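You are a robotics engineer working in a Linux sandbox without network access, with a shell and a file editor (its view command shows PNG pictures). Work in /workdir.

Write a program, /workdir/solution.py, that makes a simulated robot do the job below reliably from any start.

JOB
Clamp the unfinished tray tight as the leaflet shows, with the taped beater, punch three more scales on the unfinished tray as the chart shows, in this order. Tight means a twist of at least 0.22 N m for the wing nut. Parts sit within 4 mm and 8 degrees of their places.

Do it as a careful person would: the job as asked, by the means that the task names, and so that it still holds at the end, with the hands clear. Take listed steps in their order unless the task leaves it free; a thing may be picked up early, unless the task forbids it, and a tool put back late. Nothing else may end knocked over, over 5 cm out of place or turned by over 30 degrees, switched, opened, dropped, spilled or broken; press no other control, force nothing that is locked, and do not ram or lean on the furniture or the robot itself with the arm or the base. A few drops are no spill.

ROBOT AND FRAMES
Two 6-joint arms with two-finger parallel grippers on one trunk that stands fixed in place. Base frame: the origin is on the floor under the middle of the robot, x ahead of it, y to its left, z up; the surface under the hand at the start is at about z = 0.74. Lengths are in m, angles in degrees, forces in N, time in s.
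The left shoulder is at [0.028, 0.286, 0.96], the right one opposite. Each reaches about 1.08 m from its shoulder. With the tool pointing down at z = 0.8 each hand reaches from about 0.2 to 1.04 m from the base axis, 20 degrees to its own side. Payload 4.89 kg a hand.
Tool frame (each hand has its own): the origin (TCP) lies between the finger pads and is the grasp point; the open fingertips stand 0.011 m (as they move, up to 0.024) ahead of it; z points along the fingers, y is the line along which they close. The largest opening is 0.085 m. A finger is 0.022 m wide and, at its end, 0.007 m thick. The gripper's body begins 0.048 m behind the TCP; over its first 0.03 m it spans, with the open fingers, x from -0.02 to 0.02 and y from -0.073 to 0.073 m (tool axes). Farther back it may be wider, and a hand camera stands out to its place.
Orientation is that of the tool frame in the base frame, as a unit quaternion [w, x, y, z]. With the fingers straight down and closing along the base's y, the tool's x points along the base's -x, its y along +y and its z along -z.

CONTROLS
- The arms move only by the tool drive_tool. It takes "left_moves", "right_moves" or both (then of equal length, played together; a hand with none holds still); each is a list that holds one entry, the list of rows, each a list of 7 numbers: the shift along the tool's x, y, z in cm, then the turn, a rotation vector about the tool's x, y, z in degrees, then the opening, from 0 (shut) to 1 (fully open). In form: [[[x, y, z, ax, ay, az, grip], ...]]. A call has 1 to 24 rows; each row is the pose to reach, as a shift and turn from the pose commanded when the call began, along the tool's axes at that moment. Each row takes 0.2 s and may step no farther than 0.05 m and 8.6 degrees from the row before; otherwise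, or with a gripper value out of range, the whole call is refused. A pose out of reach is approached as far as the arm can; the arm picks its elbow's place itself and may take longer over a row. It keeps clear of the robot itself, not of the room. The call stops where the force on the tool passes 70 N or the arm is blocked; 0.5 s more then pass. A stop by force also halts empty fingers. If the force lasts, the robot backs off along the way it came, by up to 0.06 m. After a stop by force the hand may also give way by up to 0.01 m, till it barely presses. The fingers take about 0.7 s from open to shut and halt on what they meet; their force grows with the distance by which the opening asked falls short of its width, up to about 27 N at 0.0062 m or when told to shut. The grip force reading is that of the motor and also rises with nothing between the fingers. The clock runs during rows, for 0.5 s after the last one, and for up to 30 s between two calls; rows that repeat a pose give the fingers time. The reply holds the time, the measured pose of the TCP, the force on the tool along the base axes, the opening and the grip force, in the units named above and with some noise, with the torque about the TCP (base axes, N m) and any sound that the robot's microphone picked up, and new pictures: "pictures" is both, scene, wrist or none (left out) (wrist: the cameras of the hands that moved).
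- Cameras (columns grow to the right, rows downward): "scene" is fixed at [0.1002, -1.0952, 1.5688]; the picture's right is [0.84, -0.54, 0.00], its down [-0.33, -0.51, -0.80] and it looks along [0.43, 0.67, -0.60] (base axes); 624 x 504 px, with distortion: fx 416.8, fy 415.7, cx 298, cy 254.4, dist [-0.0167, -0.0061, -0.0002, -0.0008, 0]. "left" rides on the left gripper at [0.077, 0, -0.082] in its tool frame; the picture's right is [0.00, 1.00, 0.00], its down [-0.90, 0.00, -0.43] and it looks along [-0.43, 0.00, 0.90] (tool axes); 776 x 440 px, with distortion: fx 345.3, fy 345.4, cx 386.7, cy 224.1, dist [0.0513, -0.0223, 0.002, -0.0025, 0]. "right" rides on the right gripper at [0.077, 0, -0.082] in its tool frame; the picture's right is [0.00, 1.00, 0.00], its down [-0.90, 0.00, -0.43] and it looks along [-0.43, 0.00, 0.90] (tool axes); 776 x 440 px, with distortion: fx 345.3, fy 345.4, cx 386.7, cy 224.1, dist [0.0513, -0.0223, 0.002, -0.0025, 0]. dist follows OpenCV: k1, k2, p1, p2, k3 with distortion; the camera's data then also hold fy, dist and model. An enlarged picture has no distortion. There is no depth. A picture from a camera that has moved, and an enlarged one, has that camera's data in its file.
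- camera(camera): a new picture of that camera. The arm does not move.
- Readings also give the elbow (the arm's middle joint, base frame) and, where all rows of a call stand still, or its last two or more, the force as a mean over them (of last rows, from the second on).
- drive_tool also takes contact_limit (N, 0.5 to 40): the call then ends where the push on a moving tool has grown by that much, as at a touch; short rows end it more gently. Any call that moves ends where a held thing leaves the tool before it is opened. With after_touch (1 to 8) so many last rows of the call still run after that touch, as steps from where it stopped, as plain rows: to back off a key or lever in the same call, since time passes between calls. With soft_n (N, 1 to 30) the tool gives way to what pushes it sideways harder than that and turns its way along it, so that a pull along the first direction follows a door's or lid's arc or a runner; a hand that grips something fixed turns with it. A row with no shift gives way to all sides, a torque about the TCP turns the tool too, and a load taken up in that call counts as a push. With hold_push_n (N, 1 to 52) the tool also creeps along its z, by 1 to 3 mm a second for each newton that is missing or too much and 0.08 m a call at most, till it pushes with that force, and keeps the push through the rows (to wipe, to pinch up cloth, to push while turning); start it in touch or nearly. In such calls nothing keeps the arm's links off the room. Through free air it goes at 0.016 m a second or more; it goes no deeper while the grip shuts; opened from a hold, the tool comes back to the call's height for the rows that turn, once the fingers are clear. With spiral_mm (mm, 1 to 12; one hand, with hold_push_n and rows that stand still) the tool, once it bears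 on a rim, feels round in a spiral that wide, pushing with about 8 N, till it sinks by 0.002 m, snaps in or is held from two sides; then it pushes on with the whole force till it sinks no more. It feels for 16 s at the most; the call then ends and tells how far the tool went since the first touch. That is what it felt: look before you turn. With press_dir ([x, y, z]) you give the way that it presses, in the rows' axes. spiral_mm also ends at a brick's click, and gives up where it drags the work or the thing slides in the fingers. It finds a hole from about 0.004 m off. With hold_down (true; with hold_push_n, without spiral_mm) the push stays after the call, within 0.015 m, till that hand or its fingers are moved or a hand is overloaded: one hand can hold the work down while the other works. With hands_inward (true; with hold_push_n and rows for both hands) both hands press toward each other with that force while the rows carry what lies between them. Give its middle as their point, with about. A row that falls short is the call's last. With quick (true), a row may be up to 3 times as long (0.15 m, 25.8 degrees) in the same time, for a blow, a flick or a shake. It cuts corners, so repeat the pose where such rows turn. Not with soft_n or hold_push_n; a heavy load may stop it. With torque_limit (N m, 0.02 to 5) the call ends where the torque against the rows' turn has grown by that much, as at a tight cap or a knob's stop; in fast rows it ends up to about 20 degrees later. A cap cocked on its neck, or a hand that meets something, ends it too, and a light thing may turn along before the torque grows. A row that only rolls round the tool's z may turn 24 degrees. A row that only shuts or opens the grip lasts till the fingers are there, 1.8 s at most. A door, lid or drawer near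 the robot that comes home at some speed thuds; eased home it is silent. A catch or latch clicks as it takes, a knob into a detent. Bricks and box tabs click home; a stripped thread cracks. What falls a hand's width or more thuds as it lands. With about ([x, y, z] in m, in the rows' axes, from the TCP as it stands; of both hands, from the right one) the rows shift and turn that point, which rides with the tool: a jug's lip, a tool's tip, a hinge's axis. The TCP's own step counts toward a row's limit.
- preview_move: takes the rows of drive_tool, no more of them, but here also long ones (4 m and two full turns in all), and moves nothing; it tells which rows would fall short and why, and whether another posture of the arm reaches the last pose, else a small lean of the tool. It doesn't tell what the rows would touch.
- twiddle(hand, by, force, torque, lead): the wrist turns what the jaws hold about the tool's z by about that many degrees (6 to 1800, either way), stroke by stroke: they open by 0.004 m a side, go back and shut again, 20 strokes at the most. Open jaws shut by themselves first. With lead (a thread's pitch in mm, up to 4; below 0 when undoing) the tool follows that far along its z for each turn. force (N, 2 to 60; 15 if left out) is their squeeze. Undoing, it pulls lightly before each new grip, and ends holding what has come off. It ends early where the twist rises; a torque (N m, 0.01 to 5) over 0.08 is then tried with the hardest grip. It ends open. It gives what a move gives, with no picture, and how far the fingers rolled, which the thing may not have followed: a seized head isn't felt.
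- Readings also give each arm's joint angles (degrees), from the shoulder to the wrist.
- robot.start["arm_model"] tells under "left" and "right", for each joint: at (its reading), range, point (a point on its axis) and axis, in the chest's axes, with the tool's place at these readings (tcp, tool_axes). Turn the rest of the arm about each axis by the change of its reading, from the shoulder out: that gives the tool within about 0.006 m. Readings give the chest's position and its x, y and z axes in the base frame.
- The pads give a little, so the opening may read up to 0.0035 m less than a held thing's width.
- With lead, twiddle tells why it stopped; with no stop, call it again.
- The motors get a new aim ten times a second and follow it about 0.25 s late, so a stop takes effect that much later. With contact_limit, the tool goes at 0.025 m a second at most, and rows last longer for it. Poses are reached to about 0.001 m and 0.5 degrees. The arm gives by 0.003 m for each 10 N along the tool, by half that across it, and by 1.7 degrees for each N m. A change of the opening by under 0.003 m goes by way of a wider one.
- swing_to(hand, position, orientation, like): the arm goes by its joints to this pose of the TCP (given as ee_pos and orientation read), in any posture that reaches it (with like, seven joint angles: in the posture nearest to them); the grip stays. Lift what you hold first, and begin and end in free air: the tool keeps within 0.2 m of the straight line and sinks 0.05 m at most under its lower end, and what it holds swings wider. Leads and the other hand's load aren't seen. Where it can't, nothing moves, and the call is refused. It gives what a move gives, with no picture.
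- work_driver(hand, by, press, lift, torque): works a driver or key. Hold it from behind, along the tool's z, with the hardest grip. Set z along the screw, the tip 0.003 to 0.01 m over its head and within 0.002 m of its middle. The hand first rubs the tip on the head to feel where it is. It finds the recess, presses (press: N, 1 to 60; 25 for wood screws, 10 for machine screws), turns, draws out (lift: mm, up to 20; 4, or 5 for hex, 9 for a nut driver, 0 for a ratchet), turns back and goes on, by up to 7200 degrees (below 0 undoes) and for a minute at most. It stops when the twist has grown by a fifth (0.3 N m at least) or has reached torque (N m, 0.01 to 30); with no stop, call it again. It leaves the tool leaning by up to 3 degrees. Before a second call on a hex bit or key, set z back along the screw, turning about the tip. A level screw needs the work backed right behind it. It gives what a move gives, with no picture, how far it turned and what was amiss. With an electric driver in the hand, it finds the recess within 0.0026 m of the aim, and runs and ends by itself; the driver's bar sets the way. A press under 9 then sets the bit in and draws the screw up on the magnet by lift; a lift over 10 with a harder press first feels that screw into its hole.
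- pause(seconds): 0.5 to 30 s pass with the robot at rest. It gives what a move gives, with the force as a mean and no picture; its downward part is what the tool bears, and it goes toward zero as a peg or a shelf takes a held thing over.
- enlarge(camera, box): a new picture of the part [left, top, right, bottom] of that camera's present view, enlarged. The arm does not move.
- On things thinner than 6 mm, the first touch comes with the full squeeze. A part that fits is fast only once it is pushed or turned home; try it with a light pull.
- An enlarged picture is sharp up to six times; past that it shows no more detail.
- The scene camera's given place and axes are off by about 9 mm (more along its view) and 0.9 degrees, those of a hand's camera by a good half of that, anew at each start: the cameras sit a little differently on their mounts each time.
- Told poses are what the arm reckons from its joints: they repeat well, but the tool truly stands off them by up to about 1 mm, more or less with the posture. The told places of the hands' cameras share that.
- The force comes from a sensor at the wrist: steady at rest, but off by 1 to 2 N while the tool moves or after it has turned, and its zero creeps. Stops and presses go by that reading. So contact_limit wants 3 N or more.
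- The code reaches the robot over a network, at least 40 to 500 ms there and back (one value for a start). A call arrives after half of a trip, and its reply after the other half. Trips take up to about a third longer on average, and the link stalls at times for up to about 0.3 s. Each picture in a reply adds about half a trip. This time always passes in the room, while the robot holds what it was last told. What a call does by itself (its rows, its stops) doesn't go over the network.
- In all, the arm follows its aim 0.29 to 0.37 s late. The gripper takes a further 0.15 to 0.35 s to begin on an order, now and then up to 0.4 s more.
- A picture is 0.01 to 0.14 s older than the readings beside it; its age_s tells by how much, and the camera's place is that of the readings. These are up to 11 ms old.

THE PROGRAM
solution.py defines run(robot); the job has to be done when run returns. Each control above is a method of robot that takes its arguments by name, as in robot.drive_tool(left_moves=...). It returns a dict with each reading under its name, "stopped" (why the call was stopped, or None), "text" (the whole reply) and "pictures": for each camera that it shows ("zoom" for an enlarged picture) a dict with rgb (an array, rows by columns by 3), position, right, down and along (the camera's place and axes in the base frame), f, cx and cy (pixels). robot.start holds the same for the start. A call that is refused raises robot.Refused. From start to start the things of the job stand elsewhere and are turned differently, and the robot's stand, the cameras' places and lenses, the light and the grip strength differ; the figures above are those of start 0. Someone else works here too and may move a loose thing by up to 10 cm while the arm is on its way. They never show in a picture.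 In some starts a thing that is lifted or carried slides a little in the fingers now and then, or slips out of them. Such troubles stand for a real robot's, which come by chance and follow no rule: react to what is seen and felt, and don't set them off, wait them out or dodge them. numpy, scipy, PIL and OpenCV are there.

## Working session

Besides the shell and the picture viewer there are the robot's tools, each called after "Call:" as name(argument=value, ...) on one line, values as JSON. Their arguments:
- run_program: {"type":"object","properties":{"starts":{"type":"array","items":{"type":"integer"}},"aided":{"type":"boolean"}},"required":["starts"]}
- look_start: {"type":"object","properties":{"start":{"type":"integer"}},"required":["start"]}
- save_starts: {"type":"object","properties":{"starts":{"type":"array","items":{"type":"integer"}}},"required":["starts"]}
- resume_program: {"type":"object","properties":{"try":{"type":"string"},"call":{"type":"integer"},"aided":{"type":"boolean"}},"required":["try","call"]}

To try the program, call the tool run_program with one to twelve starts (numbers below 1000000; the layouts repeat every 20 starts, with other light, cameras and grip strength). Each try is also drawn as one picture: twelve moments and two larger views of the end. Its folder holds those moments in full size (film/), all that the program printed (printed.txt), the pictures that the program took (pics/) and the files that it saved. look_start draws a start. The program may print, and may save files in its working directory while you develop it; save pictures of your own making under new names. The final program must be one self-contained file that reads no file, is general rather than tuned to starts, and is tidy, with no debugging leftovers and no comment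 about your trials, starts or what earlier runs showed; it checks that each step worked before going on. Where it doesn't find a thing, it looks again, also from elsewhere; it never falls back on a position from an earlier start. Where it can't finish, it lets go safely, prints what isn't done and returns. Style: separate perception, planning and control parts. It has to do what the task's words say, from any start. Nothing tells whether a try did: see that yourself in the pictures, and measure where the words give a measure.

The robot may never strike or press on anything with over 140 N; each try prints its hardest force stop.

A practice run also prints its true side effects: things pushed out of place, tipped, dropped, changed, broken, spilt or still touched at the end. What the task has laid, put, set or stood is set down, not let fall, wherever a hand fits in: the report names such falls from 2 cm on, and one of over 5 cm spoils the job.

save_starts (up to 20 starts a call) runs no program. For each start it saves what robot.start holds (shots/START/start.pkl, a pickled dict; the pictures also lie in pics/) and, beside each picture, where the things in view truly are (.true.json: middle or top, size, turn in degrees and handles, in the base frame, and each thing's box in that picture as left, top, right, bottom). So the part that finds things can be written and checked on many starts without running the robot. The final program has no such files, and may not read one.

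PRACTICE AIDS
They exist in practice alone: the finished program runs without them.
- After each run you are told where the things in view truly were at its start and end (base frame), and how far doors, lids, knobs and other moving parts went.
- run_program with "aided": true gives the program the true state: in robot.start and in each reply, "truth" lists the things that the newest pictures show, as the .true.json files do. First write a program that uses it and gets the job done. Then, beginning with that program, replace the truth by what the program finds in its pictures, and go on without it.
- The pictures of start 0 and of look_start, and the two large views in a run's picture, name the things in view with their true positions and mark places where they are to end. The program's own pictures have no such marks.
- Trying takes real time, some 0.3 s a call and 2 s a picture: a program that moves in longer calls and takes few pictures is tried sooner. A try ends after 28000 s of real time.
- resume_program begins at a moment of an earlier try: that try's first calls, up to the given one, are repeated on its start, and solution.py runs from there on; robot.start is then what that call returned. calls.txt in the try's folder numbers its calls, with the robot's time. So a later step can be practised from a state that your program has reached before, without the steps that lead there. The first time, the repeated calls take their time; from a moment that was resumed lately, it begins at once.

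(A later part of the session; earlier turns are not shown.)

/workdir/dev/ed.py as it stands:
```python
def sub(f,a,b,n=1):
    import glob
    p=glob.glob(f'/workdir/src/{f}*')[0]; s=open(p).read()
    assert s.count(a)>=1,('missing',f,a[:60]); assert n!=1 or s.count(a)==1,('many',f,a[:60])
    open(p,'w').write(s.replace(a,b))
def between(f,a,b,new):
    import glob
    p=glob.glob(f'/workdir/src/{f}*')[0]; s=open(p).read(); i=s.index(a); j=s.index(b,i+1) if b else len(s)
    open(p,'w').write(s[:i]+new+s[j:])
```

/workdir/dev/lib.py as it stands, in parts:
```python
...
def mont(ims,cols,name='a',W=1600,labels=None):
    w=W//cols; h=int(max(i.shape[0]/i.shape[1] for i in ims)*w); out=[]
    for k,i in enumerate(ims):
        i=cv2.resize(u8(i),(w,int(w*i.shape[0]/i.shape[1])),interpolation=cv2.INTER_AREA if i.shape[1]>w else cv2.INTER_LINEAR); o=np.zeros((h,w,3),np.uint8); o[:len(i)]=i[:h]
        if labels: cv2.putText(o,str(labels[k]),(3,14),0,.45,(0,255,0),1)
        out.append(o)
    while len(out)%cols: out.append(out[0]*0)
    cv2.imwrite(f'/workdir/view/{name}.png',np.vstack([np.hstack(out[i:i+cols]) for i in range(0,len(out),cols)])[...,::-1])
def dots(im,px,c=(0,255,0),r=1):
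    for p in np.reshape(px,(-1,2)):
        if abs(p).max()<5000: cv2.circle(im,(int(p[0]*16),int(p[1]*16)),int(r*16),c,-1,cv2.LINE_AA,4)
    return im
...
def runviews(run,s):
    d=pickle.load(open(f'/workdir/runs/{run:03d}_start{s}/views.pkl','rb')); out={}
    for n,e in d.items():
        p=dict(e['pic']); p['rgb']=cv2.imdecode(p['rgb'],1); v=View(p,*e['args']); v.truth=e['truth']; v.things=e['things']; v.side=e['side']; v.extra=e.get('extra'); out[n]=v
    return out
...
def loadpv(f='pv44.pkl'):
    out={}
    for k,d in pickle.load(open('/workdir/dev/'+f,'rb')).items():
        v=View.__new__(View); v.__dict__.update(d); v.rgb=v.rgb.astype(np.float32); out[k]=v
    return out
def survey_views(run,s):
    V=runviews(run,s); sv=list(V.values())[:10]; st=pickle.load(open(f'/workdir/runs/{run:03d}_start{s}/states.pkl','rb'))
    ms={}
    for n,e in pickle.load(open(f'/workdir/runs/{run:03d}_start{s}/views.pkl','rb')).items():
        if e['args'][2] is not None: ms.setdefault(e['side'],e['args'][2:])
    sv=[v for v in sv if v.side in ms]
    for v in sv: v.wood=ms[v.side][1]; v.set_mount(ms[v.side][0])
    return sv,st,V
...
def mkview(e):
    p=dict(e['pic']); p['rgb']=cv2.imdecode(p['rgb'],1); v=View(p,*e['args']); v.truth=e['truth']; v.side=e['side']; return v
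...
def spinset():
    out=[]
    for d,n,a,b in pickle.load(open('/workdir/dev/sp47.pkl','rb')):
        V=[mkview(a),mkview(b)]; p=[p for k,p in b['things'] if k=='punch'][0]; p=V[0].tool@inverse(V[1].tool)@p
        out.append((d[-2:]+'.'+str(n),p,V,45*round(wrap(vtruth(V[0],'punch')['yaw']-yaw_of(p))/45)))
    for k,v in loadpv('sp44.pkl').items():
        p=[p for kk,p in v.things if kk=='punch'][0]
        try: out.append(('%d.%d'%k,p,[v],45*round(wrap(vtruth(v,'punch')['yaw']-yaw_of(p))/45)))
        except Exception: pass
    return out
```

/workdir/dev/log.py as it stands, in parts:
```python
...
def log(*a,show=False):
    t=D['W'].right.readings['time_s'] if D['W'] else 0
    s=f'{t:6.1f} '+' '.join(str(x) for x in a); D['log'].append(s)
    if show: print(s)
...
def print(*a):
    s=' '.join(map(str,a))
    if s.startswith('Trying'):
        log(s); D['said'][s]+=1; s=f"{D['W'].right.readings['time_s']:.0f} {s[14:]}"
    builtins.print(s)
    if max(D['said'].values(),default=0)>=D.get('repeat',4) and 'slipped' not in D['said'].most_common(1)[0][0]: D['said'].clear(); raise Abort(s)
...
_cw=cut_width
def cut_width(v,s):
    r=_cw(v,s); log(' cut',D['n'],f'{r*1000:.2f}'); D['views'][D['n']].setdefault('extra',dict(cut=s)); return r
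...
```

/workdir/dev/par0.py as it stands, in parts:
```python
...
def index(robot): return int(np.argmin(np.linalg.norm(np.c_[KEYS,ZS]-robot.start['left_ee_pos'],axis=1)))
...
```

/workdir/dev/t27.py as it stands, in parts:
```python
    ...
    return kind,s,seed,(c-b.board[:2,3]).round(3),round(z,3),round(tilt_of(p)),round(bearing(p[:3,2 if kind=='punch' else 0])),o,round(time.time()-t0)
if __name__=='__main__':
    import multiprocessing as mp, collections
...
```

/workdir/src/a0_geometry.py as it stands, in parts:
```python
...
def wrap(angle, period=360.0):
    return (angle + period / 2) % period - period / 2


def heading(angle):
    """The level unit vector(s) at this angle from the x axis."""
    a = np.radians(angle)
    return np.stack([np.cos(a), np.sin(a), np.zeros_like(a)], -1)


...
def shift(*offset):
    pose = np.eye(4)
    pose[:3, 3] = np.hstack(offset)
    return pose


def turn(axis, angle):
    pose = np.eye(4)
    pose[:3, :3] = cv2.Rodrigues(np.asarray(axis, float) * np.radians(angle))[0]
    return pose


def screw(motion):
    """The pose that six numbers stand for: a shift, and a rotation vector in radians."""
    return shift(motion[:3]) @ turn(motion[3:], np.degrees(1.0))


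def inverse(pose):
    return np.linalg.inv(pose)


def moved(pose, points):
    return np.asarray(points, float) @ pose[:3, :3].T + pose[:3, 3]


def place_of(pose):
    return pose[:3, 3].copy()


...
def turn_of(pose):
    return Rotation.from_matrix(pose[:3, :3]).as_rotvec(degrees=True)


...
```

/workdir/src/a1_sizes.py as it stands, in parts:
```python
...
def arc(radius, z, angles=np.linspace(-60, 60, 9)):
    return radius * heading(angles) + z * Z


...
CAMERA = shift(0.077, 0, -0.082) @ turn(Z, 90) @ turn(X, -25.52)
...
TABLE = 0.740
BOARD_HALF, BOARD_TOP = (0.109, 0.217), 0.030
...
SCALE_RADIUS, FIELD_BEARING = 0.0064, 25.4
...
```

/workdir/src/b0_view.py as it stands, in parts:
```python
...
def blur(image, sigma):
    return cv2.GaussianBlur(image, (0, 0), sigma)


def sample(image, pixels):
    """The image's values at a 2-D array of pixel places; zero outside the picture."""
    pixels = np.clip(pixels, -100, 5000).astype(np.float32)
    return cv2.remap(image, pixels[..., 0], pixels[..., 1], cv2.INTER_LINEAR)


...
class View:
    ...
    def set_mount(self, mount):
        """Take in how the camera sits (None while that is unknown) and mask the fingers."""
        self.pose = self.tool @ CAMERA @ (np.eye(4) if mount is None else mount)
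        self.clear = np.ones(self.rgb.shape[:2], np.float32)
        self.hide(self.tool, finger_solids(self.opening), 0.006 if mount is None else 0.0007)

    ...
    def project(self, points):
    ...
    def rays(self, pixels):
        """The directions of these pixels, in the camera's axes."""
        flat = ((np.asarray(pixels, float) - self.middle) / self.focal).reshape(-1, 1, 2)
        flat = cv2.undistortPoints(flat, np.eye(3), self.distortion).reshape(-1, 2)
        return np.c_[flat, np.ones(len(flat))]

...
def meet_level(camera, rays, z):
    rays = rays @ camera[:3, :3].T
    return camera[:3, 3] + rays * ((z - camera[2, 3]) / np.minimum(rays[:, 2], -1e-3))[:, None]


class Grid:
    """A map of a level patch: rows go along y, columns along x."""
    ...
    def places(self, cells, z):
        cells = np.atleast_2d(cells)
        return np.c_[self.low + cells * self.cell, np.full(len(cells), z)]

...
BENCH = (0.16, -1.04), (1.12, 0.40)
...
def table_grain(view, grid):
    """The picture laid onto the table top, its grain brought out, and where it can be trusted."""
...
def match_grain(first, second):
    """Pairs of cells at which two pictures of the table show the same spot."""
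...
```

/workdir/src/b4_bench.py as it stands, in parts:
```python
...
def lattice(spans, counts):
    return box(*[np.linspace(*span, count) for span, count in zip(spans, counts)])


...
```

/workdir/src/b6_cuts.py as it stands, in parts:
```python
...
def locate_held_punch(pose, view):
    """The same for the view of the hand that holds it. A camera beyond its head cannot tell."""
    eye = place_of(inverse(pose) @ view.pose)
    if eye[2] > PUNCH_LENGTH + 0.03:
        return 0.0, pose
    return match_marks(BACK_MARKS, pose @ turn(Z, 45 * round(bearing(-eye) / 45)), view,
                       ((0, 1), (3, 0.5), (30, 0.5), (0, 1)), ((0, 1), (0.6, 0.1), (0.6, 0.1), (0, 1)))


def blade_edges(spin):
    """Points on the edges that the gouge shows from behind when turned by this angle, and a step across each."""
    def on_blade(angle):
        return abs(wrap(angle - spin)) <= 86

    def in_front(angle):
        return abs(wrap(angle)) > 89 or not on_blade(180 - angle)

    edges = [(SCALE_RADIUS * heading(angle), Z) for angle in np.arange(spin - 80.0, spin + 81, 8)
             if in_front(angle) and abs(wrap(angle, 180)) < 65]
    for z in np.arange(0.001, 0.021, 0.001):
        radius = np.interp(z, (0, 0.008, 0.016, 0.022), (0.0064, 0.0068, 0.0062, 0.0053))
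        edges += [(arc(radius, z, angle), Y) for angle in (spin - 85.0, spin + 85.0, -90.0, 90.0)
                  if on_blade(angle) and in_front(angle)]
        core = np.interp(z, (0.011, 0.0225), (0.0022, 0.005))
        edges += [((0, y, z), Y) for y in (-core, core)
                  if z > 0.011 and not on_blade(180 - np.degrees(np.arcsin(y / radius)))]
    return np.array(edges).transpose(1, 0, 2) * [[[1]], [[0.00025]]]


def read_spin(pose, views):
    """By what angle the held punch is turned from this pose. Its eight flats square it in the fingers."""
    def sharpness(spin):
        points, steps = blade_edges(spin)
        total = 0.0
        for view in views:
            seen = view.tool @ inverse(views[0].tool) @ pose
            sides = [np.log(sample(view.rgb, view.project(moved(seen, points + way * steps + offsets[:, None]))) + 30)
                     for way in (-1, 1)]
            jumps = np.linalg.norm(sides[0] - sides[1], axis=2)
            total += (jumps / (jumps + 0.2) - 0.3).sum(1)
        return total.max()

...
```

View /workdir/view/a.png

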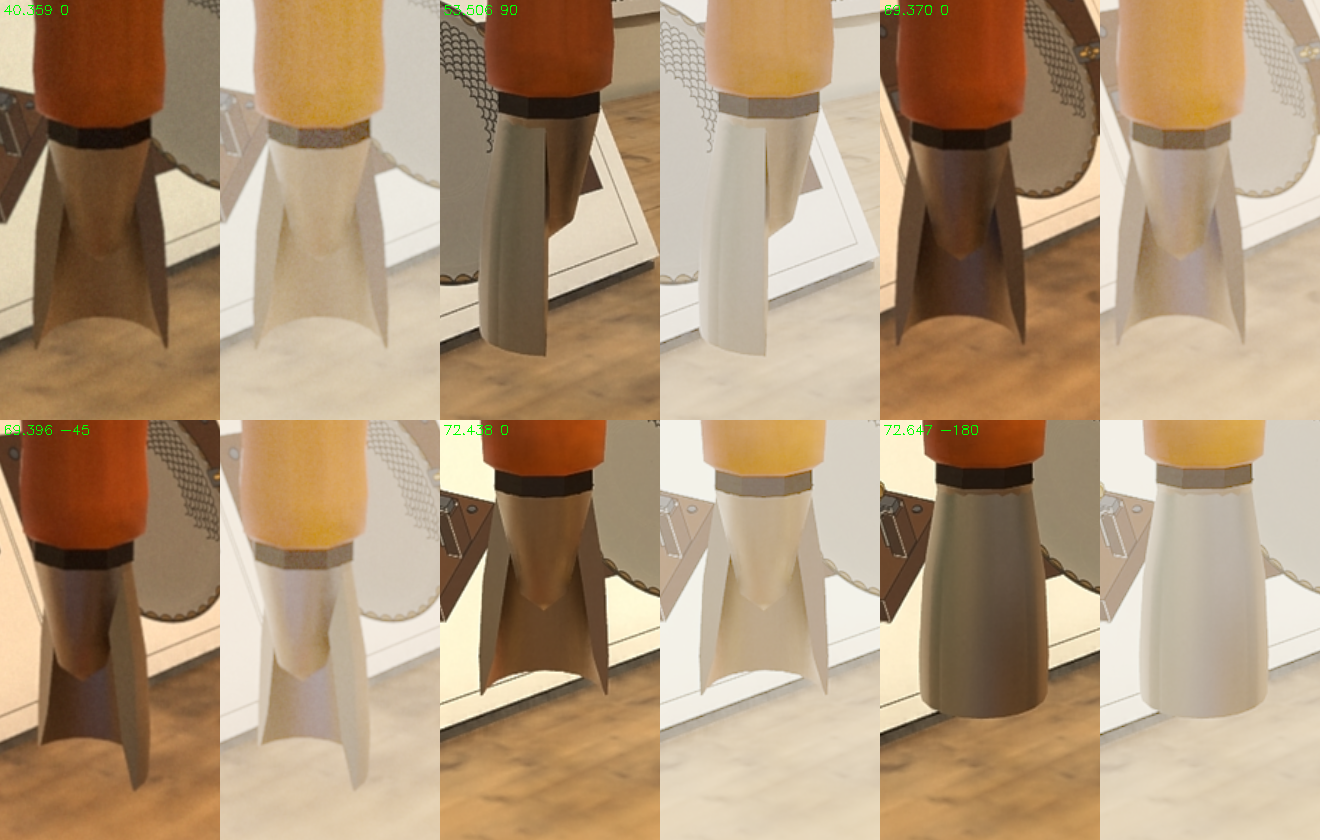

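```bash
cd /workdir/dev; cat > t32.py <<'EOF'
from lib import *
def edges2(spin,half,top):
    ang=np.arange(spin-half+5.,spin+half-4,4)
    def on(a): return abs(wrap(a-spin))<=half+1
    tip=[arc(SCALE_RADIUS,0,a) for a in ang if (abs(wrap(a))>89 or not on(180-a)) and abs(wrap(a,180))<65]
    zs=np.linspace(.0005,top,14); r=np.interp(zs,(0,.008,.016),(.0064,.0066,.0060))
    ways=heading(np.linspace(spin-half,spin+half,41))
    sides=[r[:,None]*ways[k]+zs[:,None]*Z for k in(ways[:,1].argmin(),ways[:,1].argmax())]
    return [(np.array(tip),Z,1),(sides[0],Y,.5),(sides[1],Y,.5)]
def scores(pose,views,half=85,top=.010,k=.1,st=.00025,signed=True,wt=1):
    offsets=lattice(((0,0),(-.0015,.0015),(-.0015,.0025)),(1,21,21)); pose=locate_held_punch(pose,views[0])[1]; out={}
    for spin in range(-135,181,45):
        total=0
        for v in views:
            seen=v.tool@inverse(views[0].tool)@pose
            for P,way,w in edges2(spin,half,top):
                a,b=[np.log(sample(v.rgb,v.project(moved(seen,P+s*st*way+offsets[:,None])))+30) for s in(-1,1)]
                j=np.linalg.norm(a-b,axis=2); total=total+(w if w<1 else wt)*(j/(j+k)).mean(1)/len(views)
        out[spin]=total.max()
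    return out
if __name__=='__main__':
    S=spinset()
    for kw in (dict(),dict(half=80),dict(half=88),dict(k=.2),dict(k=.05),dict(wt=2),dict(st=.00015),dict(top=.016)):
        M=[]
        for name,p,V,t in S:
            s=scores(p,V,**kw); t=180 if t==-180 else t; m=s.pop(t); b=max(s,key=s.get); M.append((round(m-s[b],2),name,t,b))
        M.sort(); print(kw,np.median([m[0] for m in M]),M[:5])
EOF
OMP_NUM_THREADS=1 python t32.py | sed 's/np.float64//g; s/np.float32//g'
```

```text
{} 0.06 [((-0.36), '11.45', -45, 90), ((-0.35), '15.440', 45, -90), ((-0.34), '2.377', 0, 90), ((-0.32), '11.314', 0, 90), ((-0.32), '4.388', 0, -45)]
{'half': 80} 0.03 [((-0.59), '13.36', 0, -90), ((-0.37), '11.314', 0, 90), ((-0.36), '15.440', 45, -90), ((-0.36), '2.377', 0, 90), ((-0.35), '11.45', -45, 90)]
{'half': 88} 0.04 [((-0.36), '15.440', 45, -90), ((-0.35), '11.45', -45, 90), ((-0.33), '2.377', 0, 90), ((-0.31), '6.46', -90, 90), ((-0.3), '11.314', 0, 90)]
{'k': 0.2} 0.04 [((-0.3), '11.45', -45, 90), ((-0.29), '15.440', 45, -90), ((-0.29), '4.388', 0, -45), ((-0.28), '2.368', 0, 90), ((-0.28), '6.46', -90, 90)]
{'k': 0.05} 0.07 [((-0.38), '2.377', 0, 90), ((-0.35), '11.314', 0, 90), ((-0.35), '11.45', -45, 90), ((-0.35), '15.440', 45, -90), ((-0.34), '13.36', 0, -90)]
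{'wt': 2} 0.06 [((-0.76), '11.45', -45, 90), ((-0.72), '15.440', 45, -90), ((-0.69), '2.377', 0, 90), ((-0.67), '13.36', 0, -90), ((-0.66), '6.46', -90, 90)]
{'st': 0.00015} 0.04 [((-0.31), '4.388', 0, -45), ((-0.3), '2.368', 0, 90), ((-0.29), '11.45', -45, 90), ((-0.29), '15.440', 45, -90), ((-0.28), '6.46', -90, 90)]
{'top': 0.016} 0.03 [((-0.39), '11.45', -45, 90), ((-0.35), '15.440', 45, -90), ((-0.35), '2.377', 0, 90), ((-0.34), '13.36', 0, -90), ((-0.33), '6.46', -90, 90)]
```

```bash
cd /workdir/dev; cat > t31.py <<'EOF'
from t32 import *
S=spinset(); ims=[];L=[]
for name,p,V,t in S:
    if name in('69.370','69.396','72.647','53.506','11.45','15.440','2.377','11.314','4.388','13.36','6.46','72.496'):
        for v in V[:1]:
            s,q=locate_held_punch(p,v)
            g=np.stack(np.meshgrid(np.linspace(.011,-.011,220),np.linspace(.030,-.006,360)),-1)
            px=v.project(moved(q,np.dstack([0*g[...,0],g]))); im=u8(v.rgb)
            for P,w,_ in edges2(t,85,.02): dots(im,v.project(moved(q,P)),r=.6)
            ims.append(sample(im.astype(np.float32),px)); L.append(f'{name} {t}')
mont(ims,6,labels=L,W=1320)
EOF
OMP_NUM_THREADS=1 python t31.py
```

```text
(no output)
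```

View /workdir/view/a.png

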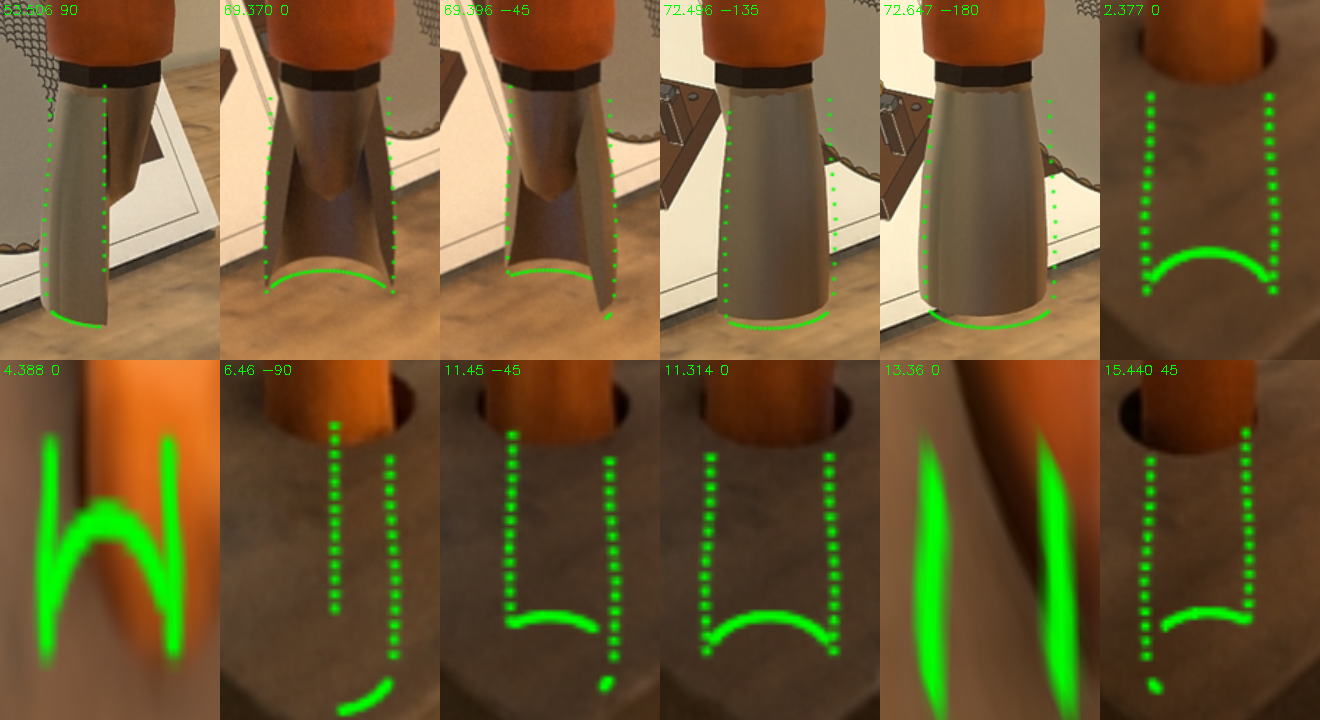

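```bash
cd /workdir/dev; python - <<'EOF'
s=open('lib.py').read()
s=s.replace("""    for k,v in loadpv('sp44.pkl').items():
        p=[p for kk,p in v.things if kk=='punch'][0]
""","""    for k,v in loadpv('lp44.pkl').items():
        p=[p for kk,p in v.things if kk=='punch'][0]
        if v.opening>.02 or v.opening<.005 or p[2,3]<.79: continue
""");open('lib.py','w').write(s)
EOF
OMP_NUM_THREADS=1 python t32.py | sed 's/np.float64//g; s/np.float32//g'; python -c "
from lib import *
import collections
S=spinset();print(len(S),collections.Counter(s[3] for s in S))"
```

```text
{} 0.16499999 [((-0.16), '46.530', 0, 45), ((0.07), '69.448', -45, 45), ((0.08), '46.353', 0, 45), ((0.08), '73.353', 180, -135), ((0.11), '72.438', 0, 45)]
{'half': 80} 0.12 [((-0.18), '46.530', 0, -45), ((-0.04), '46.353', 0, -45), ((0.02), '73.382', 0, 45), ((0.03), '40.359', 0, 45), ((0.06), '43.318', 0, 45)]
{'half': 88} 0.16 [((-0.11), '46.530', 0, 45), ((0.06), '69.448', -45, 45), ((0.09), '46.353', 0, 45), ((0.09), '60.458', 180, -135), ((0.09), '72.647', 180, -135)]
{'k': 0.2} 0.17 [((-0.08), '46.530', 0, 45), ((0.06), '73.353', 180, -135), ((0.07), '46.353', 0, 45), ((0.07), '60.458', 180, -90), ((0.08), '69.448', -45, 45)]
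{'k': 0.05} 0.13499999 [((-0.15), '46.530', 0, 45), ((0.07), '69.448', -45, 45), ((0.07), '73.353', 180, -135), ((0.08), '46.353', 0, 45), ((0.09), '45.302', 0, 45)]
{'wt': 2} 0.19 [((-0.18), '46.530', 0, 45), ((0.02), '60.458', 180, -90), ((0.04), '73.353', 180, -135), ((0.06), '70.459', 180, -90), ((0.08), '47.623', 180, -90)]
{'st': 0.00015} 0.15 [((-0.08), '46.530', 0, 45), ((-0.01), '46.353', 0, 45), ((0.04), '45.302', 0, 45), ((0.04), '73.302', 0, -45), ((0.06), '40.359', 0, -45)]
{'top': 0.016} 0.17 [((-0.04), '46.530', 0, 45), ((0.04), '69.448', -45, 0), ((0.04), '72.748', 180, -135), ((0.07), '72.647', 180, -135), ((0.11), '46.353', 0, 45)]
48 Counter({0: 29, -45: 10, 180: 5, -180: 2, 90: 1, -135: 1})
```

```bash
cd /workdir/dev; cat > t33.py <<'EOF'
from t32 import *
def scores(pose,views,half=86,top=.008,k=.1,st=.00025,eps=.05,nx=3,wt=1,bl=1.5,base=30):
    offsets=lattice(((-.006*(nx>1),.006*(nx>1)),(-.0015,.0015),(-.0015,.0025)),(nx,16,21)); pose=locate_held_punch(pose,views[0])[1]; out={}
    eye=place_of(inverse(pose)@views[0].pose); offsets+=offsets[:,:1]*(eye/eye[0]-X)
    ims=[np.log(blur(v.rgb,bl)+base) for v in views]
    for spin in range(-135,181,45):
        total=0
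        for P,way,w in edges2(spin,half,top):
            j=0
            for v,im in zip(views,ims):
                seen=v.tool@inverse(views[0].tool)@pose
                a,b=[sample(im,v.project(moved(seen,P+s*st*way+offsets[:,None]))) for s in(-1,1)]
                j=j+np.linalg.norm(a-b,axis=2)/len(views)
            total=total+(w if w<1 else wt)*np.log(j/(j+k)+eps).mean(1)
        out[spin]=total.max()
    return out
if __name__=='__main__':
    S=spinset()
    for kw in eval(sys.argv[1]):
        M=[]
        for name,p,V,t in S:
            s=scores(p,V,**kw); t=180 if t==-180 else t; m=s.pop(t); b=max(s,key=s.get); M.append((round(float(m-s[b]),2),name,t,b))
        M.sort(); print(kw,np.median([m[0] for m in M]),M[:4])
EOF
OMP_NUM_THREADS=1 python t33.py "dict(),dict(nx=1),dict(top=.005),dict(top=.012),dict(k=.05),dict(k=.2),dict(wt=.5),dict(bl=2.5),dict(st=.00035)" | sed 's/np.float64//g; s/np.float32//g'; sed -i "s/if name in(.*):/if name in('46.530','46.353','69.448'):/; s/V\[:1\]/V/; s/s,q=locate_held_punch(p,v)/s,q=locate_held_punch(v.tool@inverse(V[0].tool)@p,v)/; s/top=.02/top=.004/; s/85,.02/85,.002/" t31.py; python t31.py
```

```text
{} 0.185 [(0.0, '72.647', 180, -135), (0.01, '72.748', 180, -135), (0.06, '60.458', 180, -135), (0.06, '70.459', 180, -135)]
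{'nx': 1} 0.25 [(0.02, '46.530', 0, 45), (0.09, '69.370', 0, -45), (0.1, '72.438', 0, 45), (0.12, '72.647', 180, -135)]
{'top': 0.005} 0.175 [(0.03, '72.647', 180, -135), (0.05, '72.748', 180, -135), (0.09, '69.1001', 0, -45), (0.09, '69.1056', 0, -45)]
{'top': 0.012} 0.22 [(0.0, '72.647', 180, -135), (0.03, '70.459', 180, -135), (0.03, '72.748', 180, -135), (0.04, '60.458', 180, -135)]
{'k': 0.05} 0.12 [(0.0, '72.647', 180, -135), (0.01, '72.748', 180, -135), (0.04, '60.458', 180, -135), (0.04, '70.459', 180, -135)]
{'k': 0.2} 0.245 [(0.0, '72.647', 180, -135), (0.01, '72.748', 180, -135), (0.1, '60.458', 180, -135), (0.1, '70.459', 180, -135)]
{'wt': 0.5} 0.13 [(-0.0, '72.647', 180, -135), (-0.0, '72.748', 180, -135), (0.07, '60.458', 180, -135), (0.07, '70.459', 180, -135)]
{'bl': 2.5} 0.13 [(-0.04, '72.647', 180, -135), (-0.02, '72.748', 180, -135), (-0.01, '60.458', 180, -135), (0.0, '73.353', 180, -135)]
{'st': 0.00035} 0.14 [(0.0, '69.448', -45, 135), (-0.0, '72.647', 180, -135), (0.01, '72.748', 180, -135), (0.03, '60.458', 180, -135)]
```

View /workdir/view/a.png

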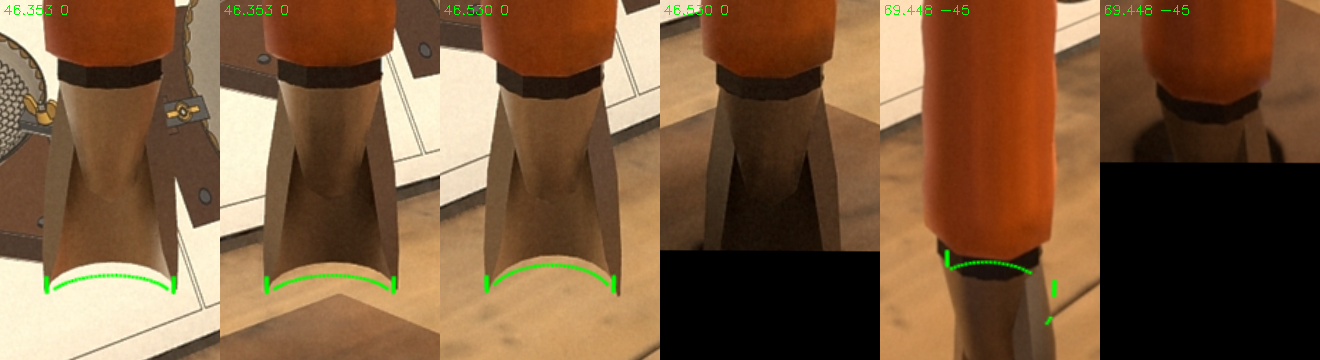

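```bash
cd /workdir/dev; cat > t33.py <<'EOF'
from t32 import *
def scores(pose,views,half=88,top=.008,k=.2,st=.0002,eps=.05,n=5,wt=1,bl=1.2,base=30,pitch=2,gap=2):
    offsets=lattice(((0,0),(-.0015,.0015),(-.0015,.0025)),(1,16,21)); pose=locate_held_punch(pose,views[0])[1]@shift(.025*Z)@turn(Y,pitch)@shift(-.025*Z); out={}
    ims=[np.log(blur(v.rgb,bl)+base) for v in views]
    for spin in range(-135,181,45):
        total=0
        for P,way,w in edges2(spin,half,top):
            j=0
            for v,im in zip(views,ims):
                seen=v.tool@inverse(views[0].tool)@pose
                a=np.array([sample(im,v.project(moved(seen,P+s*st*way+offsets[:,None]))) for s in np.arange(n)-(n-1)/2])
                j=j+np.linalg.norm(a[gap:]-a[:-gap],axis=3).max(0)/len(views)
            total=total+(w if w<1 else wt)*np.log(j/(j+k)+eps).mean(1)
        out[spin]=total.max()
    return out
if __name__=='__main__':
    S=[s for s in spinset() if s[0] not in('46.530','69.448')]
    for kw in eval(sys.argv[1]):
        M=[]
        for name,p,V,t in S:
            s=scores(p,V,**kw); t=180 if t==-180 else t; m=s.pop(t); b=max(s,key=s.get); M.append((round(float(m-s[b]),2),name,t,b))
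        M.sort(); print(kw,{t:(min(m[0] for m in M if m[2]==t),np.median([m[0] for m in M if m[2]==t]).round(2)) for t in(0,-45,180,90,-135)})
EOF
OMP_NUM_THREADS=1 python t33.py "dict(),dict(pitch=0),dict(pitch=4),dict(n=3),dict(n=7),dict(top=.004),dict(top=.014),dict(half=94),dict(k=.5),dict(eps=.01),dict(wt=2),dict(gap=1)" | sed 's/np.float64//g; s/np.float32//g'
```

```text
{} {0: (0.12, (0.2)), -45: (0.64, (0.78)), 180: (0.04, (0.19)), 90: (1.06, (1.06)), -135: (0.31, (0.31))}
{'pitch': 0} {0: (0.12, (0.22)), -45: (0.68, (0.79)), 180: (0.07, (0.25)), 90: (1.05, (1.05)), -135: (0.33, (0.33))}
{'pitch': 4} {0: (0.1, (0.2)), -45: (0.6, (0.77)), 180: (0.02, (0.14)), 90: (1.05, (1.05)), -135: (0.24, (0.24))}
{'n': 3} {0: (0.21, (0.31)), -45: (0.88, (1.03)), 180: (0.11, (0.33)), 90: (1.13, (1.13)), -135: (0.6, (0.6))}
{'n': 7} {0: (0.07, (0.14)), -45: (0.57, (0.64)), 180: (0.02, (0.05)), 90: (0.96, (0.96)), -135: (0.1, (0.1))}
{'top': 0.004} {0: (0.14, (0.28)), -45: (0.64, (0.72)), 180: (0.05, (0.22)), 90: (1.13, (1.13)), -135: (0.24, (0.24))}
{'top': 0.014} {0: (0.19, (0.33)), -45: (0.62, (0.75)), 180: (0.06, (0.13)), 90: (1.05, (1.05)), -135: (0.32, (0.32))}
{'half': 94} {0: (0.16, (0.34)), -45: (0.65, (0.69)), 180: (-0.02, (0.03)), 90: (0.98, (0.98)), -135: (0.23, (0.23))}
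{'k': 0.5} {0: (0.18, (0.29)), -45: (0.78, (0.97)), 180: (0.07, (0.27)), 90: (1.24, (1.24)), -135: (0.4, (0.4))}
{'eps': 0.01} {0: (0.12, (0.21)), -45: (0.72, (0.88)), 180: (0.05, (0.21)), 90: (1.2, (1.2)), -135: (0.34, (0.34))}
{'wt': 2} {0: (0.1, (0.25)), -45: (0.97, (1.02)), 180: (0.05, (0.13)), 90: (1.5, (1.5)), -135: (0.55, (0.55))}
{'gap': 1} {0: (0.12, (0.23)), -45: (0.72, (0.85)), 180: (0.06, (0.16)), 90: (1.17, (1.17)), -135: (0.25, (0.25))}
```

```bash
cd /workdir/dev; cat > e2.py <<'EOF'
from ed import *
between('b6','def blade_edges','def cut_width','''def blade_edges(spin):
    """The gouge's outline from behind when turned by this angle, as (points, direction across them, weight)."""
    angles = spin + np.linspace(-88, 88, 45)
    in_front = (abs(wrap(angles)) > 89) | (abs(wrap(180 - angles - spin)) > 89)
    edge = arc(SCALE_RADIUS, 0, angles)
    sides = [edge[pick(edge[:, 1])] + np.outer(np.linspace(0.0005, 0.012, 14), Z) for pick in (np.argmin, np.argmax)]
    return [(edge[in_front & (abs(wrap(angles, 180)) < 65)], Z, 1.0)] + [(side, Y, 0.5) for side in sides]


def read_spin(pose, views):
    """By what angle the held punch is turned from this pose. Its eight flats square it in the fingers.

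    A narrow outline also fits the inner edges of a blade that shows its whole width, so that one is favoured.
    """
    def sharpness(spin):
        total = 0.3 * (spin % 180 == 0)
        for points, across, weight in blade_edges(spin):
            sides, jumps = [points + way * 0.0002 * across + offsets[:, None] for way in (-1, 1)], 0.0
            for view, levels in zip(views, pictures):
                seen = view.tool @ inverse(views[0].tool) @ pose
                first, second = (sample(levels, view.project(moved(seen, side))) for side in sides)
                jumps += np.linalg.norm(first - second, axis=2) / len(views)
            total += weight * np.log(jumps / (jumps + 0.3) + 0.05).mean(1)
        return total.max()

    pictures = [np.log(blur(view.rgb, 1.2) + 30) for view in views]
    offsets = lattice(((0, 0), (-0.0015, 0.0015), (-0.0015, 0.0025)), (1, 16, 21))
    pose = locate_held_punch(pose, views[0])[1]
    return max(range(-135, 181, 45), key=sharpness)


''')
sub('b6','((0, 1), (3, 0.5), (30, 0.5), (0, 1))','((0, 1), (5, 0.5), (30, 0.5), (0, 1))')
EOF
python e2.py; cat > t34.py <<'EOF'
from lib import *
_m=max
def max(*a,key=None,**k):
    if key and isinstance(a[0],range):
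        s=sorted(key(x) for x in a[0]); M.append(round(float(s[-1]-s[-2]),2))
    return _m(*a,key=key,**k)
import lib; lib.max=max; M=[]
print([(n,t,r) for n,p,V,t in spinset() for r in [read_spin(p,V)] if wrap(r-t)]); print(sorted(M))
EOF
OMP_NUM_THREADS=1 python t34.py; grep -n "def calibrate" -A48 ../src/b0_view.py
```

```text
[('69.448', -45, 135)]
[0.12, 0.24, 0.47, 0.66, 0.67, 0.67, 0.68, 0.68, 0.69, 0.7, 0.71, 0.73, 0.74, 0.74, 0.75, 0.75, 0.76, 0.76, 0.78, 0.78, 0.8, 0.81, 0.81, 0.81, 0.82, 0.83, 0.83, 0.83, 0.83, 0.84, 0.84, 0.85, 0.85, 0.86, 0.86, 0.88, 0.88, 0.89, 0.89, 0.89, 0.9, 0.9, 0.9, 0.9, 0.9, 0.91, 0.98, 1.01]
176:def calibrate(views_by_side):
177-    """Each camera's offset on its mount: the one with which all views agree on the table's grain."""
178-    sides = list(views_by_side)
179-    views = [(sides.index(side), view) for side in sides for view in views_by_side[side]]
180-    grid = Grid(*BENCH, 0.0013)
181-    offsets = np.zeros(6 * len(sides))
182-
183-    def gaps(offsets):
184-        mounts = [screw(six) for six in offsets.reshape(-1, 6)]
185-        cameras = [view.tool @ CAMERA @ mounts[k] for k, view in views]
186-        return np.vstack([meet_level(cameras[i], a, TABLE) - meet_level(cameras[j], b, TABLE)
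187-                          for i, j, a, b in matches])[:, :2]
188-
189-    def softened(offsets, scale):
190-        gap = gaps(offsets) / scale
191-        return (gap / np.sqrt(1 + (gap ** 2).sum(1, keepdims=True))).ravel()
192-
193-    for scales in ((0.010, 0.003, 0.001), (0.002, 0.0005)):
194-        grains = [table_grain(view, grid) for _, view in views]
195-        matches = []
196-        for i, j in itertools.combinations(range(len(views)), 2):
197-            pairs = match_grain(grains[i], grains[j])
198-            if len(pairs) > 3:
199-                both = zip((views[i][1], views[j][1]), pairs.transpose(1, 0, 2))
200-                matches.append((i, j, *(v.rays(v.project(grid.places(cells, TABLE))) for v, cells in both)))
201-        for scale in scales:
202-            offsets = least_squares(softened, offsets, args=(scale,), x_scale=0.001, max_nfev=30).x
203-        mounts = [screw(six) for six in offsets.reshape(-1, 6)]
204-        for k, view in views:
205-            view.set_mount(mounts[k])
206-    agreeing = int((np.linalg.norm(gaps(offsets), axis=1) < 0.001).sum())
207-    return dict(zip(sides, mounts)), agreeing
208-
209-
```

```bash
cd /workdir/dev; cat > t35.py <<'EOF'
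from lib import *
for d in sorted(glob.glob('/workdir/runs/04[57]_start*')):
    try: st=pickle.load(open(d+'/states.pkl','rb'))
    except Exception: continue
    if not st: continue
    h=list(st.values())[0]['hands']
    print(d[-11:],*[f"{(place_of(h[s]['mount'])*1000).round(1)} {turn_of(h[s]['mount']).round(2)}".ljust(42) for s in h])
EOF
python t35.py; cat > t36.py <<'EOF'
from lib import *
V=list(runviews(47,72).values())[:2]+list(runviews(47,69).values())[:2]
mont([v.rgb for v in V],2,W=1200)
EOF
python t36.py
```

```text
045_start40 [2.2 7.1 6.9] [ 0.59 -0.09 -0.07]          [ 1.5 -0.4 -7.4] [ 0.19 -0.02  0.29]      
045_start41 [-4.2 -4.1  5.2] [-0.56  0.38 -0.48]       [ 4.3  1.  -6. ] [-0.19 -0.13 -0.48]      
045_start42 [ 5.8  2.2 -0.1] [-0.47  0.25  0.13]       [-6.6 -1.2 -9.2] [ 0.48  0.34 -0.24]      
045_start43 [ 2.3  0.2 -2. ] [-0.12 -0.25  0.09]       [-2.3 -0.6 -1.5] [-0.31 -0.05  0.25]      
045_start44 [-2.3 -1.2 -1. ] [-0.52 -0.1   0.48]       [ 0.7  4.2 -3.2] [-0.12 -0.64  0.34]      
045_start45 [-2.1 -0.3  8.2] [0.16 0.03 0.23]          [ 0.7  4.8 -7.5] [-0.09  0.07 -0.02]      
045_start46 [-3.5 -1.4 -3.7] [ 0.17 -0.19  0.39]       [-4.   6.3  3.4] [ 0.33  0.36 -0.21]      
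045_start47 [ 2.5  2.6 -0.8] [-0.48 -0.33  0.02]       [1.6 2.3 6.2] [ 0.29 -0.   -0.26]         
045_start49 [ 3.  -2.1  5. ] [ 0.12 -0.05  0.37]       [ 1.7 -2.3  2.5] [-0.39  0.13  0.  ]      
045_start50 [-2.1 -3.5 11.8] [0.08 0.28 0.17]          [-1.5  1.6  4. ] [-0.03 -0.01  0.23]      
045_start52 [-3.1 -3.7 23.6] [-0.2   0.51 -1.17]       [-3.3 -2.8 10.6] [ 0.1   0.24 -0.04]      
045_start53 [1.7 1.1 1.1] [0.   0.45 0.17]             [  0.  -10.1   1.4] [-0.13  0.34  0.49]   
047_start60 [ 1.2  0.1 16. ] [-0.22  0.2  -0.31]       [-0.2 -0.8  8. ] [-0.07  0.3  -0.22]      
047_start66 [ 4.1 -0.6  4.4] [-0.08 -0.14  0.  ]       [ 3.4  5.3 -7.6] [0.05 0.22 0.16]         
047_start67 [-5.  -3.   5.7] [-0.11 -0.19  0.1 ]       [-6.9  1.7 -8.9] [-0.47  0.11 -0.09]      
047_start69 [10.5  3.4 13. ] [0.06 0.24 0.2 ]          [-3.   5.6 -2.8] [ 0.05 -0.45 -0.1 ]      
047_start70 [-0.6  2.7  3.4] [0.14 0.36 0.2 ]          [ 2.5 -1.2 -4.7] [ 0.11  0.6  -0.22]      
047_start71 [3.  7.1 5. ] [ 0.63  0.14 -0.38]          [-0.1  2.6  0.1] [-0.35  0.13  0.75]      
047_start72 [-2.1  6.3  1.9] [ 1.32 -0.28 -0.29]       [-2.  -0.4  8.1] [0.27 0.2  0.41]         
047_start73 [5.3 3.1 6.5] [-0.49 -0.1  -0.29]          [ 0.7  5.  -7.1] [ 0.22  0.26 -0.05]      
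```

View /workdir/view/a.png

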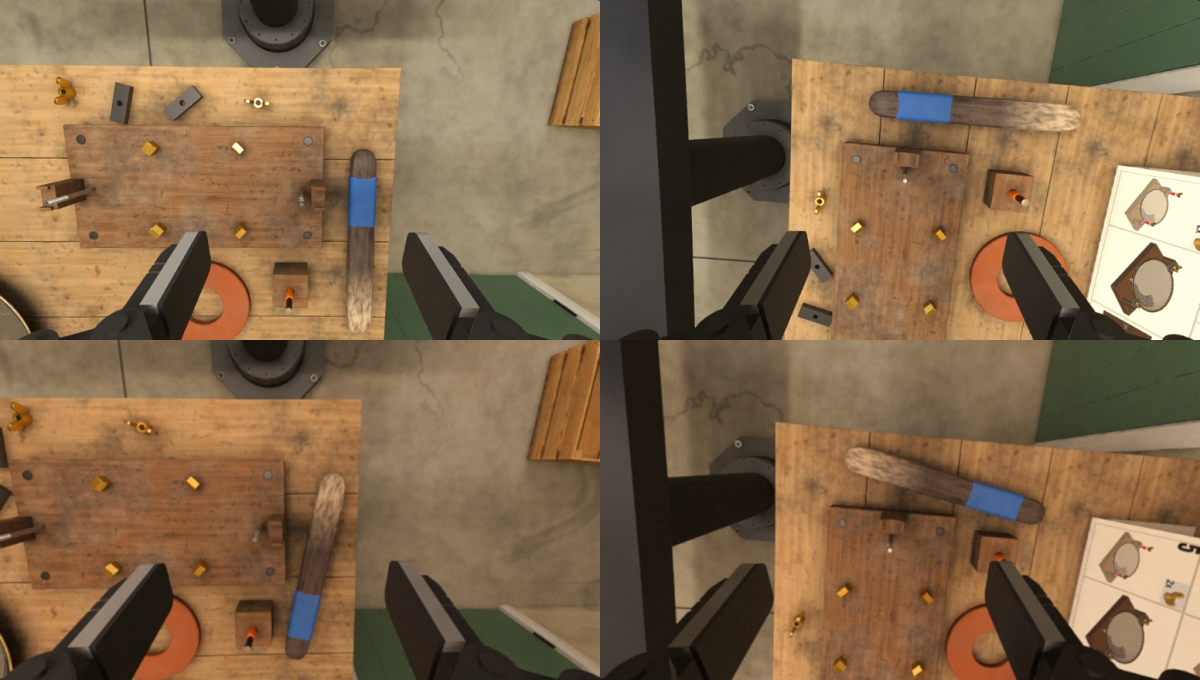

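```bash
cd /workdir/dev; cat > t37.py <<'EOF'
from lib import *
def calibrate2(views_by_side,two,prior):
    sides = list(views_by_side)
    views = [(sides.index(side), view) for side in sides for view in views_by_side[side]]
    grid = Grid(*BENCH, 0.0013)
    offsets = np.zeros(6 * len(sides))
    for k,v in views: v.set_mount(np.eye(4))
    def gaps(offsets):
        mounts = [screw(six) for six in offsets.reshape(-1, 6)]
        cameras = [view.tool @ CAMERA @ mounts[k] for k, view in views]
        low,high=(np.vstack([meet_level(cameras[i], a, z) - meet_level(cameras[j], b, z) for i, j, a, b in matches])[:, :2] for z in(TABLE,TABLE+BOARD_TOP*two))
        return np.where(((low**2).sum(1)<(high**2).sum(1))[:,None],low,high)
    def softened(offsets, scale):
        gap = gaps(offsets) / scale
        return np.r_[(gap / np.sqrt(1 + (gap ** 2).sum(1, keepdims=True))).ravel(),prior*(offsets.reshape(-1,6)/[.003,.003,.005,.005,.005,.005]).ravel()]
    for scales in ((0.010, 0.003, 0.001), (0.002, 0.0005)):
        grains = [table_grain(view, grid) for _, view in views]
        matches = []
        for i, j in itertools.combinations(range(len(views)), 2):
            pairs = match_grain(grains[i], grains[j])
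            if len(pairs) > 3:
                both = zip((views[i][1], views[j][1]), pairs.transpose(1, 0, 2))
                matches.append((i, j, *(v.rays(v.project(grid.places(cells, TABLE))) for v, cells in both)))
        for scale in scales:
            offsets = least_squares(softened, offsets, args=(scale,), x_scale=0.001, max_nfev=30).x
        mounts = [screw(six) for six in offsets.reshape(-1, 6)]
        for k, view in views:
            view.set_mount(mounts[k])
    ok=(np.linalg.norm(gaps(offsets), axis=1) < 0.001); L=np.hstack([[views[i][0]==0]*len(a) for i,j,a,b in matches])
    return dict(zip(sides, mounts)), (int(ok[L].sum()),int(L.sum()),int(ok.sum()))
def one(c):
    d,n,a,b=c; run,s=int(d[:3]),int(d[-2:]); sv,st,V=survey_views(run,s); o=[d]
    p=[p for k,p in b['things'] if k=='punch'][0]; v=mkview(b)
    for two,prior in eval(sys.argv[1]):
        m,ag=calibrate2({k:[x for x in sv if x.side==k] for k in('left','right')},two,prior); v.set_mount(m['left'])
        q=locate_held_punch(p,v)[1]; o.append(f"{(place_of(inverse(p)@q)*1000)[1:].round(1)} z{m['left'][2,3]*1000:.0f},{m['right'][2,3]*1000:.0f} {ag}".ljust(42))
    return o
if __name__=='__main__':
    C={}
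    for c in pickle.load(open('sp47.pkl','rb')): C.setdefault(c[0],c)
    import multiprocessing as mp
    with mp.Pool(2) as P:
        for o in P.map(one,list(C.values()),1): print(*o)
EOF
OMP_NUM_THREADS=1 python t37.py "(0,0),(1,1),(0,2)"; grep -n "def table_grain" -A28 ../src/b0_view.py
```

```text
045_start40 [1.  0.5] z7,-7 (224, 906, 1553)           [ 0.4 -0.2] z6,-7 (630, 896, 2405)         [ 0.7 -3. ] z7,-7 (191, 916, 1524)        
045_start41 [-0.3 -0.9] z5,-6 (271, 806, 1453)         [ 0.5 -0.4] z5,-6 (555, 820, 2222)         [0.7 0.3] z5,-6 (249, 792, 1430)          
045_start43 [-0.9 -0.5] z-2,-1 (288, 804, 1206)        [-0.5  0.1] z-2,-1 (683, 809, 1952)        [-1.  -0.6] z-2,-1 (284, 800, 1197)       
045_start44 [ 0.5 -0.3] z-1,-3 (296, 878, 1757)        [ 0.6 -1.2] z-1,-3 (638, 891, 2497)        [0.6 0.3] z-1,-3 (311, 864, 1772)         
045_start45 [ 0.  -0.4] z8,-8 (244, 792, 1574)         [0.4 0.2] z9,-8 (627, 800, 2464)           [ 0.  -0.5] z8,-8 (241, 800, 1567)        
045_start46 [ 1.9 -0.3] z-4,3 (409, 1033, 1637)        [ 1.6 -0.4] z-4,3 (701, 1017, 2247)        [ 2.  -0.4] z-4,3 (402, 1036, 1630)       
045_start47 [ 0.7 -1.2] z-1,6 (340, 1078, 1665)        [ 0.  -0.7] z-1,6 (841, 1084, 2540)        [ 0.3 -1. ] z-1,6 (356, 1083, 1679)       
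045_start53 [0.7 2.6] z1,1 (270, 947, 1461)            [0.1 1.2] z0,1 (579, 966, 2123)            [1.1 2.7] z1,1 (272, 952, 1464)           
047_start60 [ 0.1 -1.5] z16,8 (267, 910, 1455)         [ 0.8 -0.3] z17,8 (685, 908, 2291)         [-0.1 -1.2] z16,8 (262, 907, 1450)        
047_start69 [-0.4  2.5] z10,-3 (192, 894, 1301)        [-0.2  1.2] z10,-3 (578, 869, 2163)        [1.  0.1] z12,-3 (187, 884, 1289)         
047_start70 [ 0.  -0.7] z3,-5 (314, 781, 1714)         [ 0.2 -0.5] z3,-5 (604, 779, 2468)         [ 0.2 -0.9] z3,-5 (308, 795, 1710)        
047_start72 [1.8 0.1] z-0,8 (149, 978, 1732)           [1.3 0.7] z4,8 (491, 967, 2483)            [1.3 0.1] z-1,8 (156, 985, 1727)          
047_start73 [ 0.2 -1.2] z7,-7 (319, 1010, 1789)        [ 0.7 -0.5] z7,-7 (745, 1002, 2661)        [-0.2 -0.9] z6,-7 (313, 1017, 1789)       
142:def table_grain(view, grid):
143-    """The picture laid onto the table top, its grain brought out, and where it can be trusted."""
144-    pixels = view.project(grid.points(TABLE))
145-    grey = np.log(sample(view.rgb.mean(2), pixels) + 10)
146-    grain = blur(grey, 1.0) - blur(grey, 6.0)
147-    grain /= np.sqrt(blur(grain * grain, 10.0)) + 0.005
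148-    trusted = cv2.erode((sample(view.clear, pixels) > 0.99).astype(np.uint8), np.ones((31, 31)))
149-    return np.clip(128 + 35 * grain, 0, 255).astype(np.uint8), trusted
150-
151-
152-def match_grain(first, second):
153-    """Pairs of cells at which two pictures of the table show the same spot."""
154-    spots = cv2.goodFeaturesToTrack(first[0], 200, 0.001, 18, mask=first[1] & second[1], blockSize=11)
155-    if spots is None:
156-        return np.zeros((0, 2, 2))
157-    found = cv2.calcOpticalFlowPyrLK(first[0], second[0], spots, None, winSize=(25, 25), maxLevel=3)[0]
158-    pairs = np.concatenate([spots, found], 1)
159-    pairs = pairs[np.linalg.norm(pairs[:, 0] - pairs[:, 1], axis=1) < 45]
160-    patches = [[cv2.getRectSubPix(image[0], (25, 25), (float(x), float(y)))
161-                for image, (x, y) in zip((first, second), pair)] for pair in pairs]
162-    likeness = np.array([cv2.matchTemplate(*two, cv2.TM_CCOEFF_NORMED)[0, 0] for two in patches])
163-    return pairs[likeness > 0.8]
164-
165-
166-def wood_tint(views):
167-    """The table's colour to one camera: the commonest of the warm colours that it sees."""
168-    tints = np.vstack([view.tint()[view.clear > 0][::7] for view in views])
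169-    warmth = tints.sum(1)
170-    tints = tints[warmth > np.percentile(warmth, 93) - 0.2]
```

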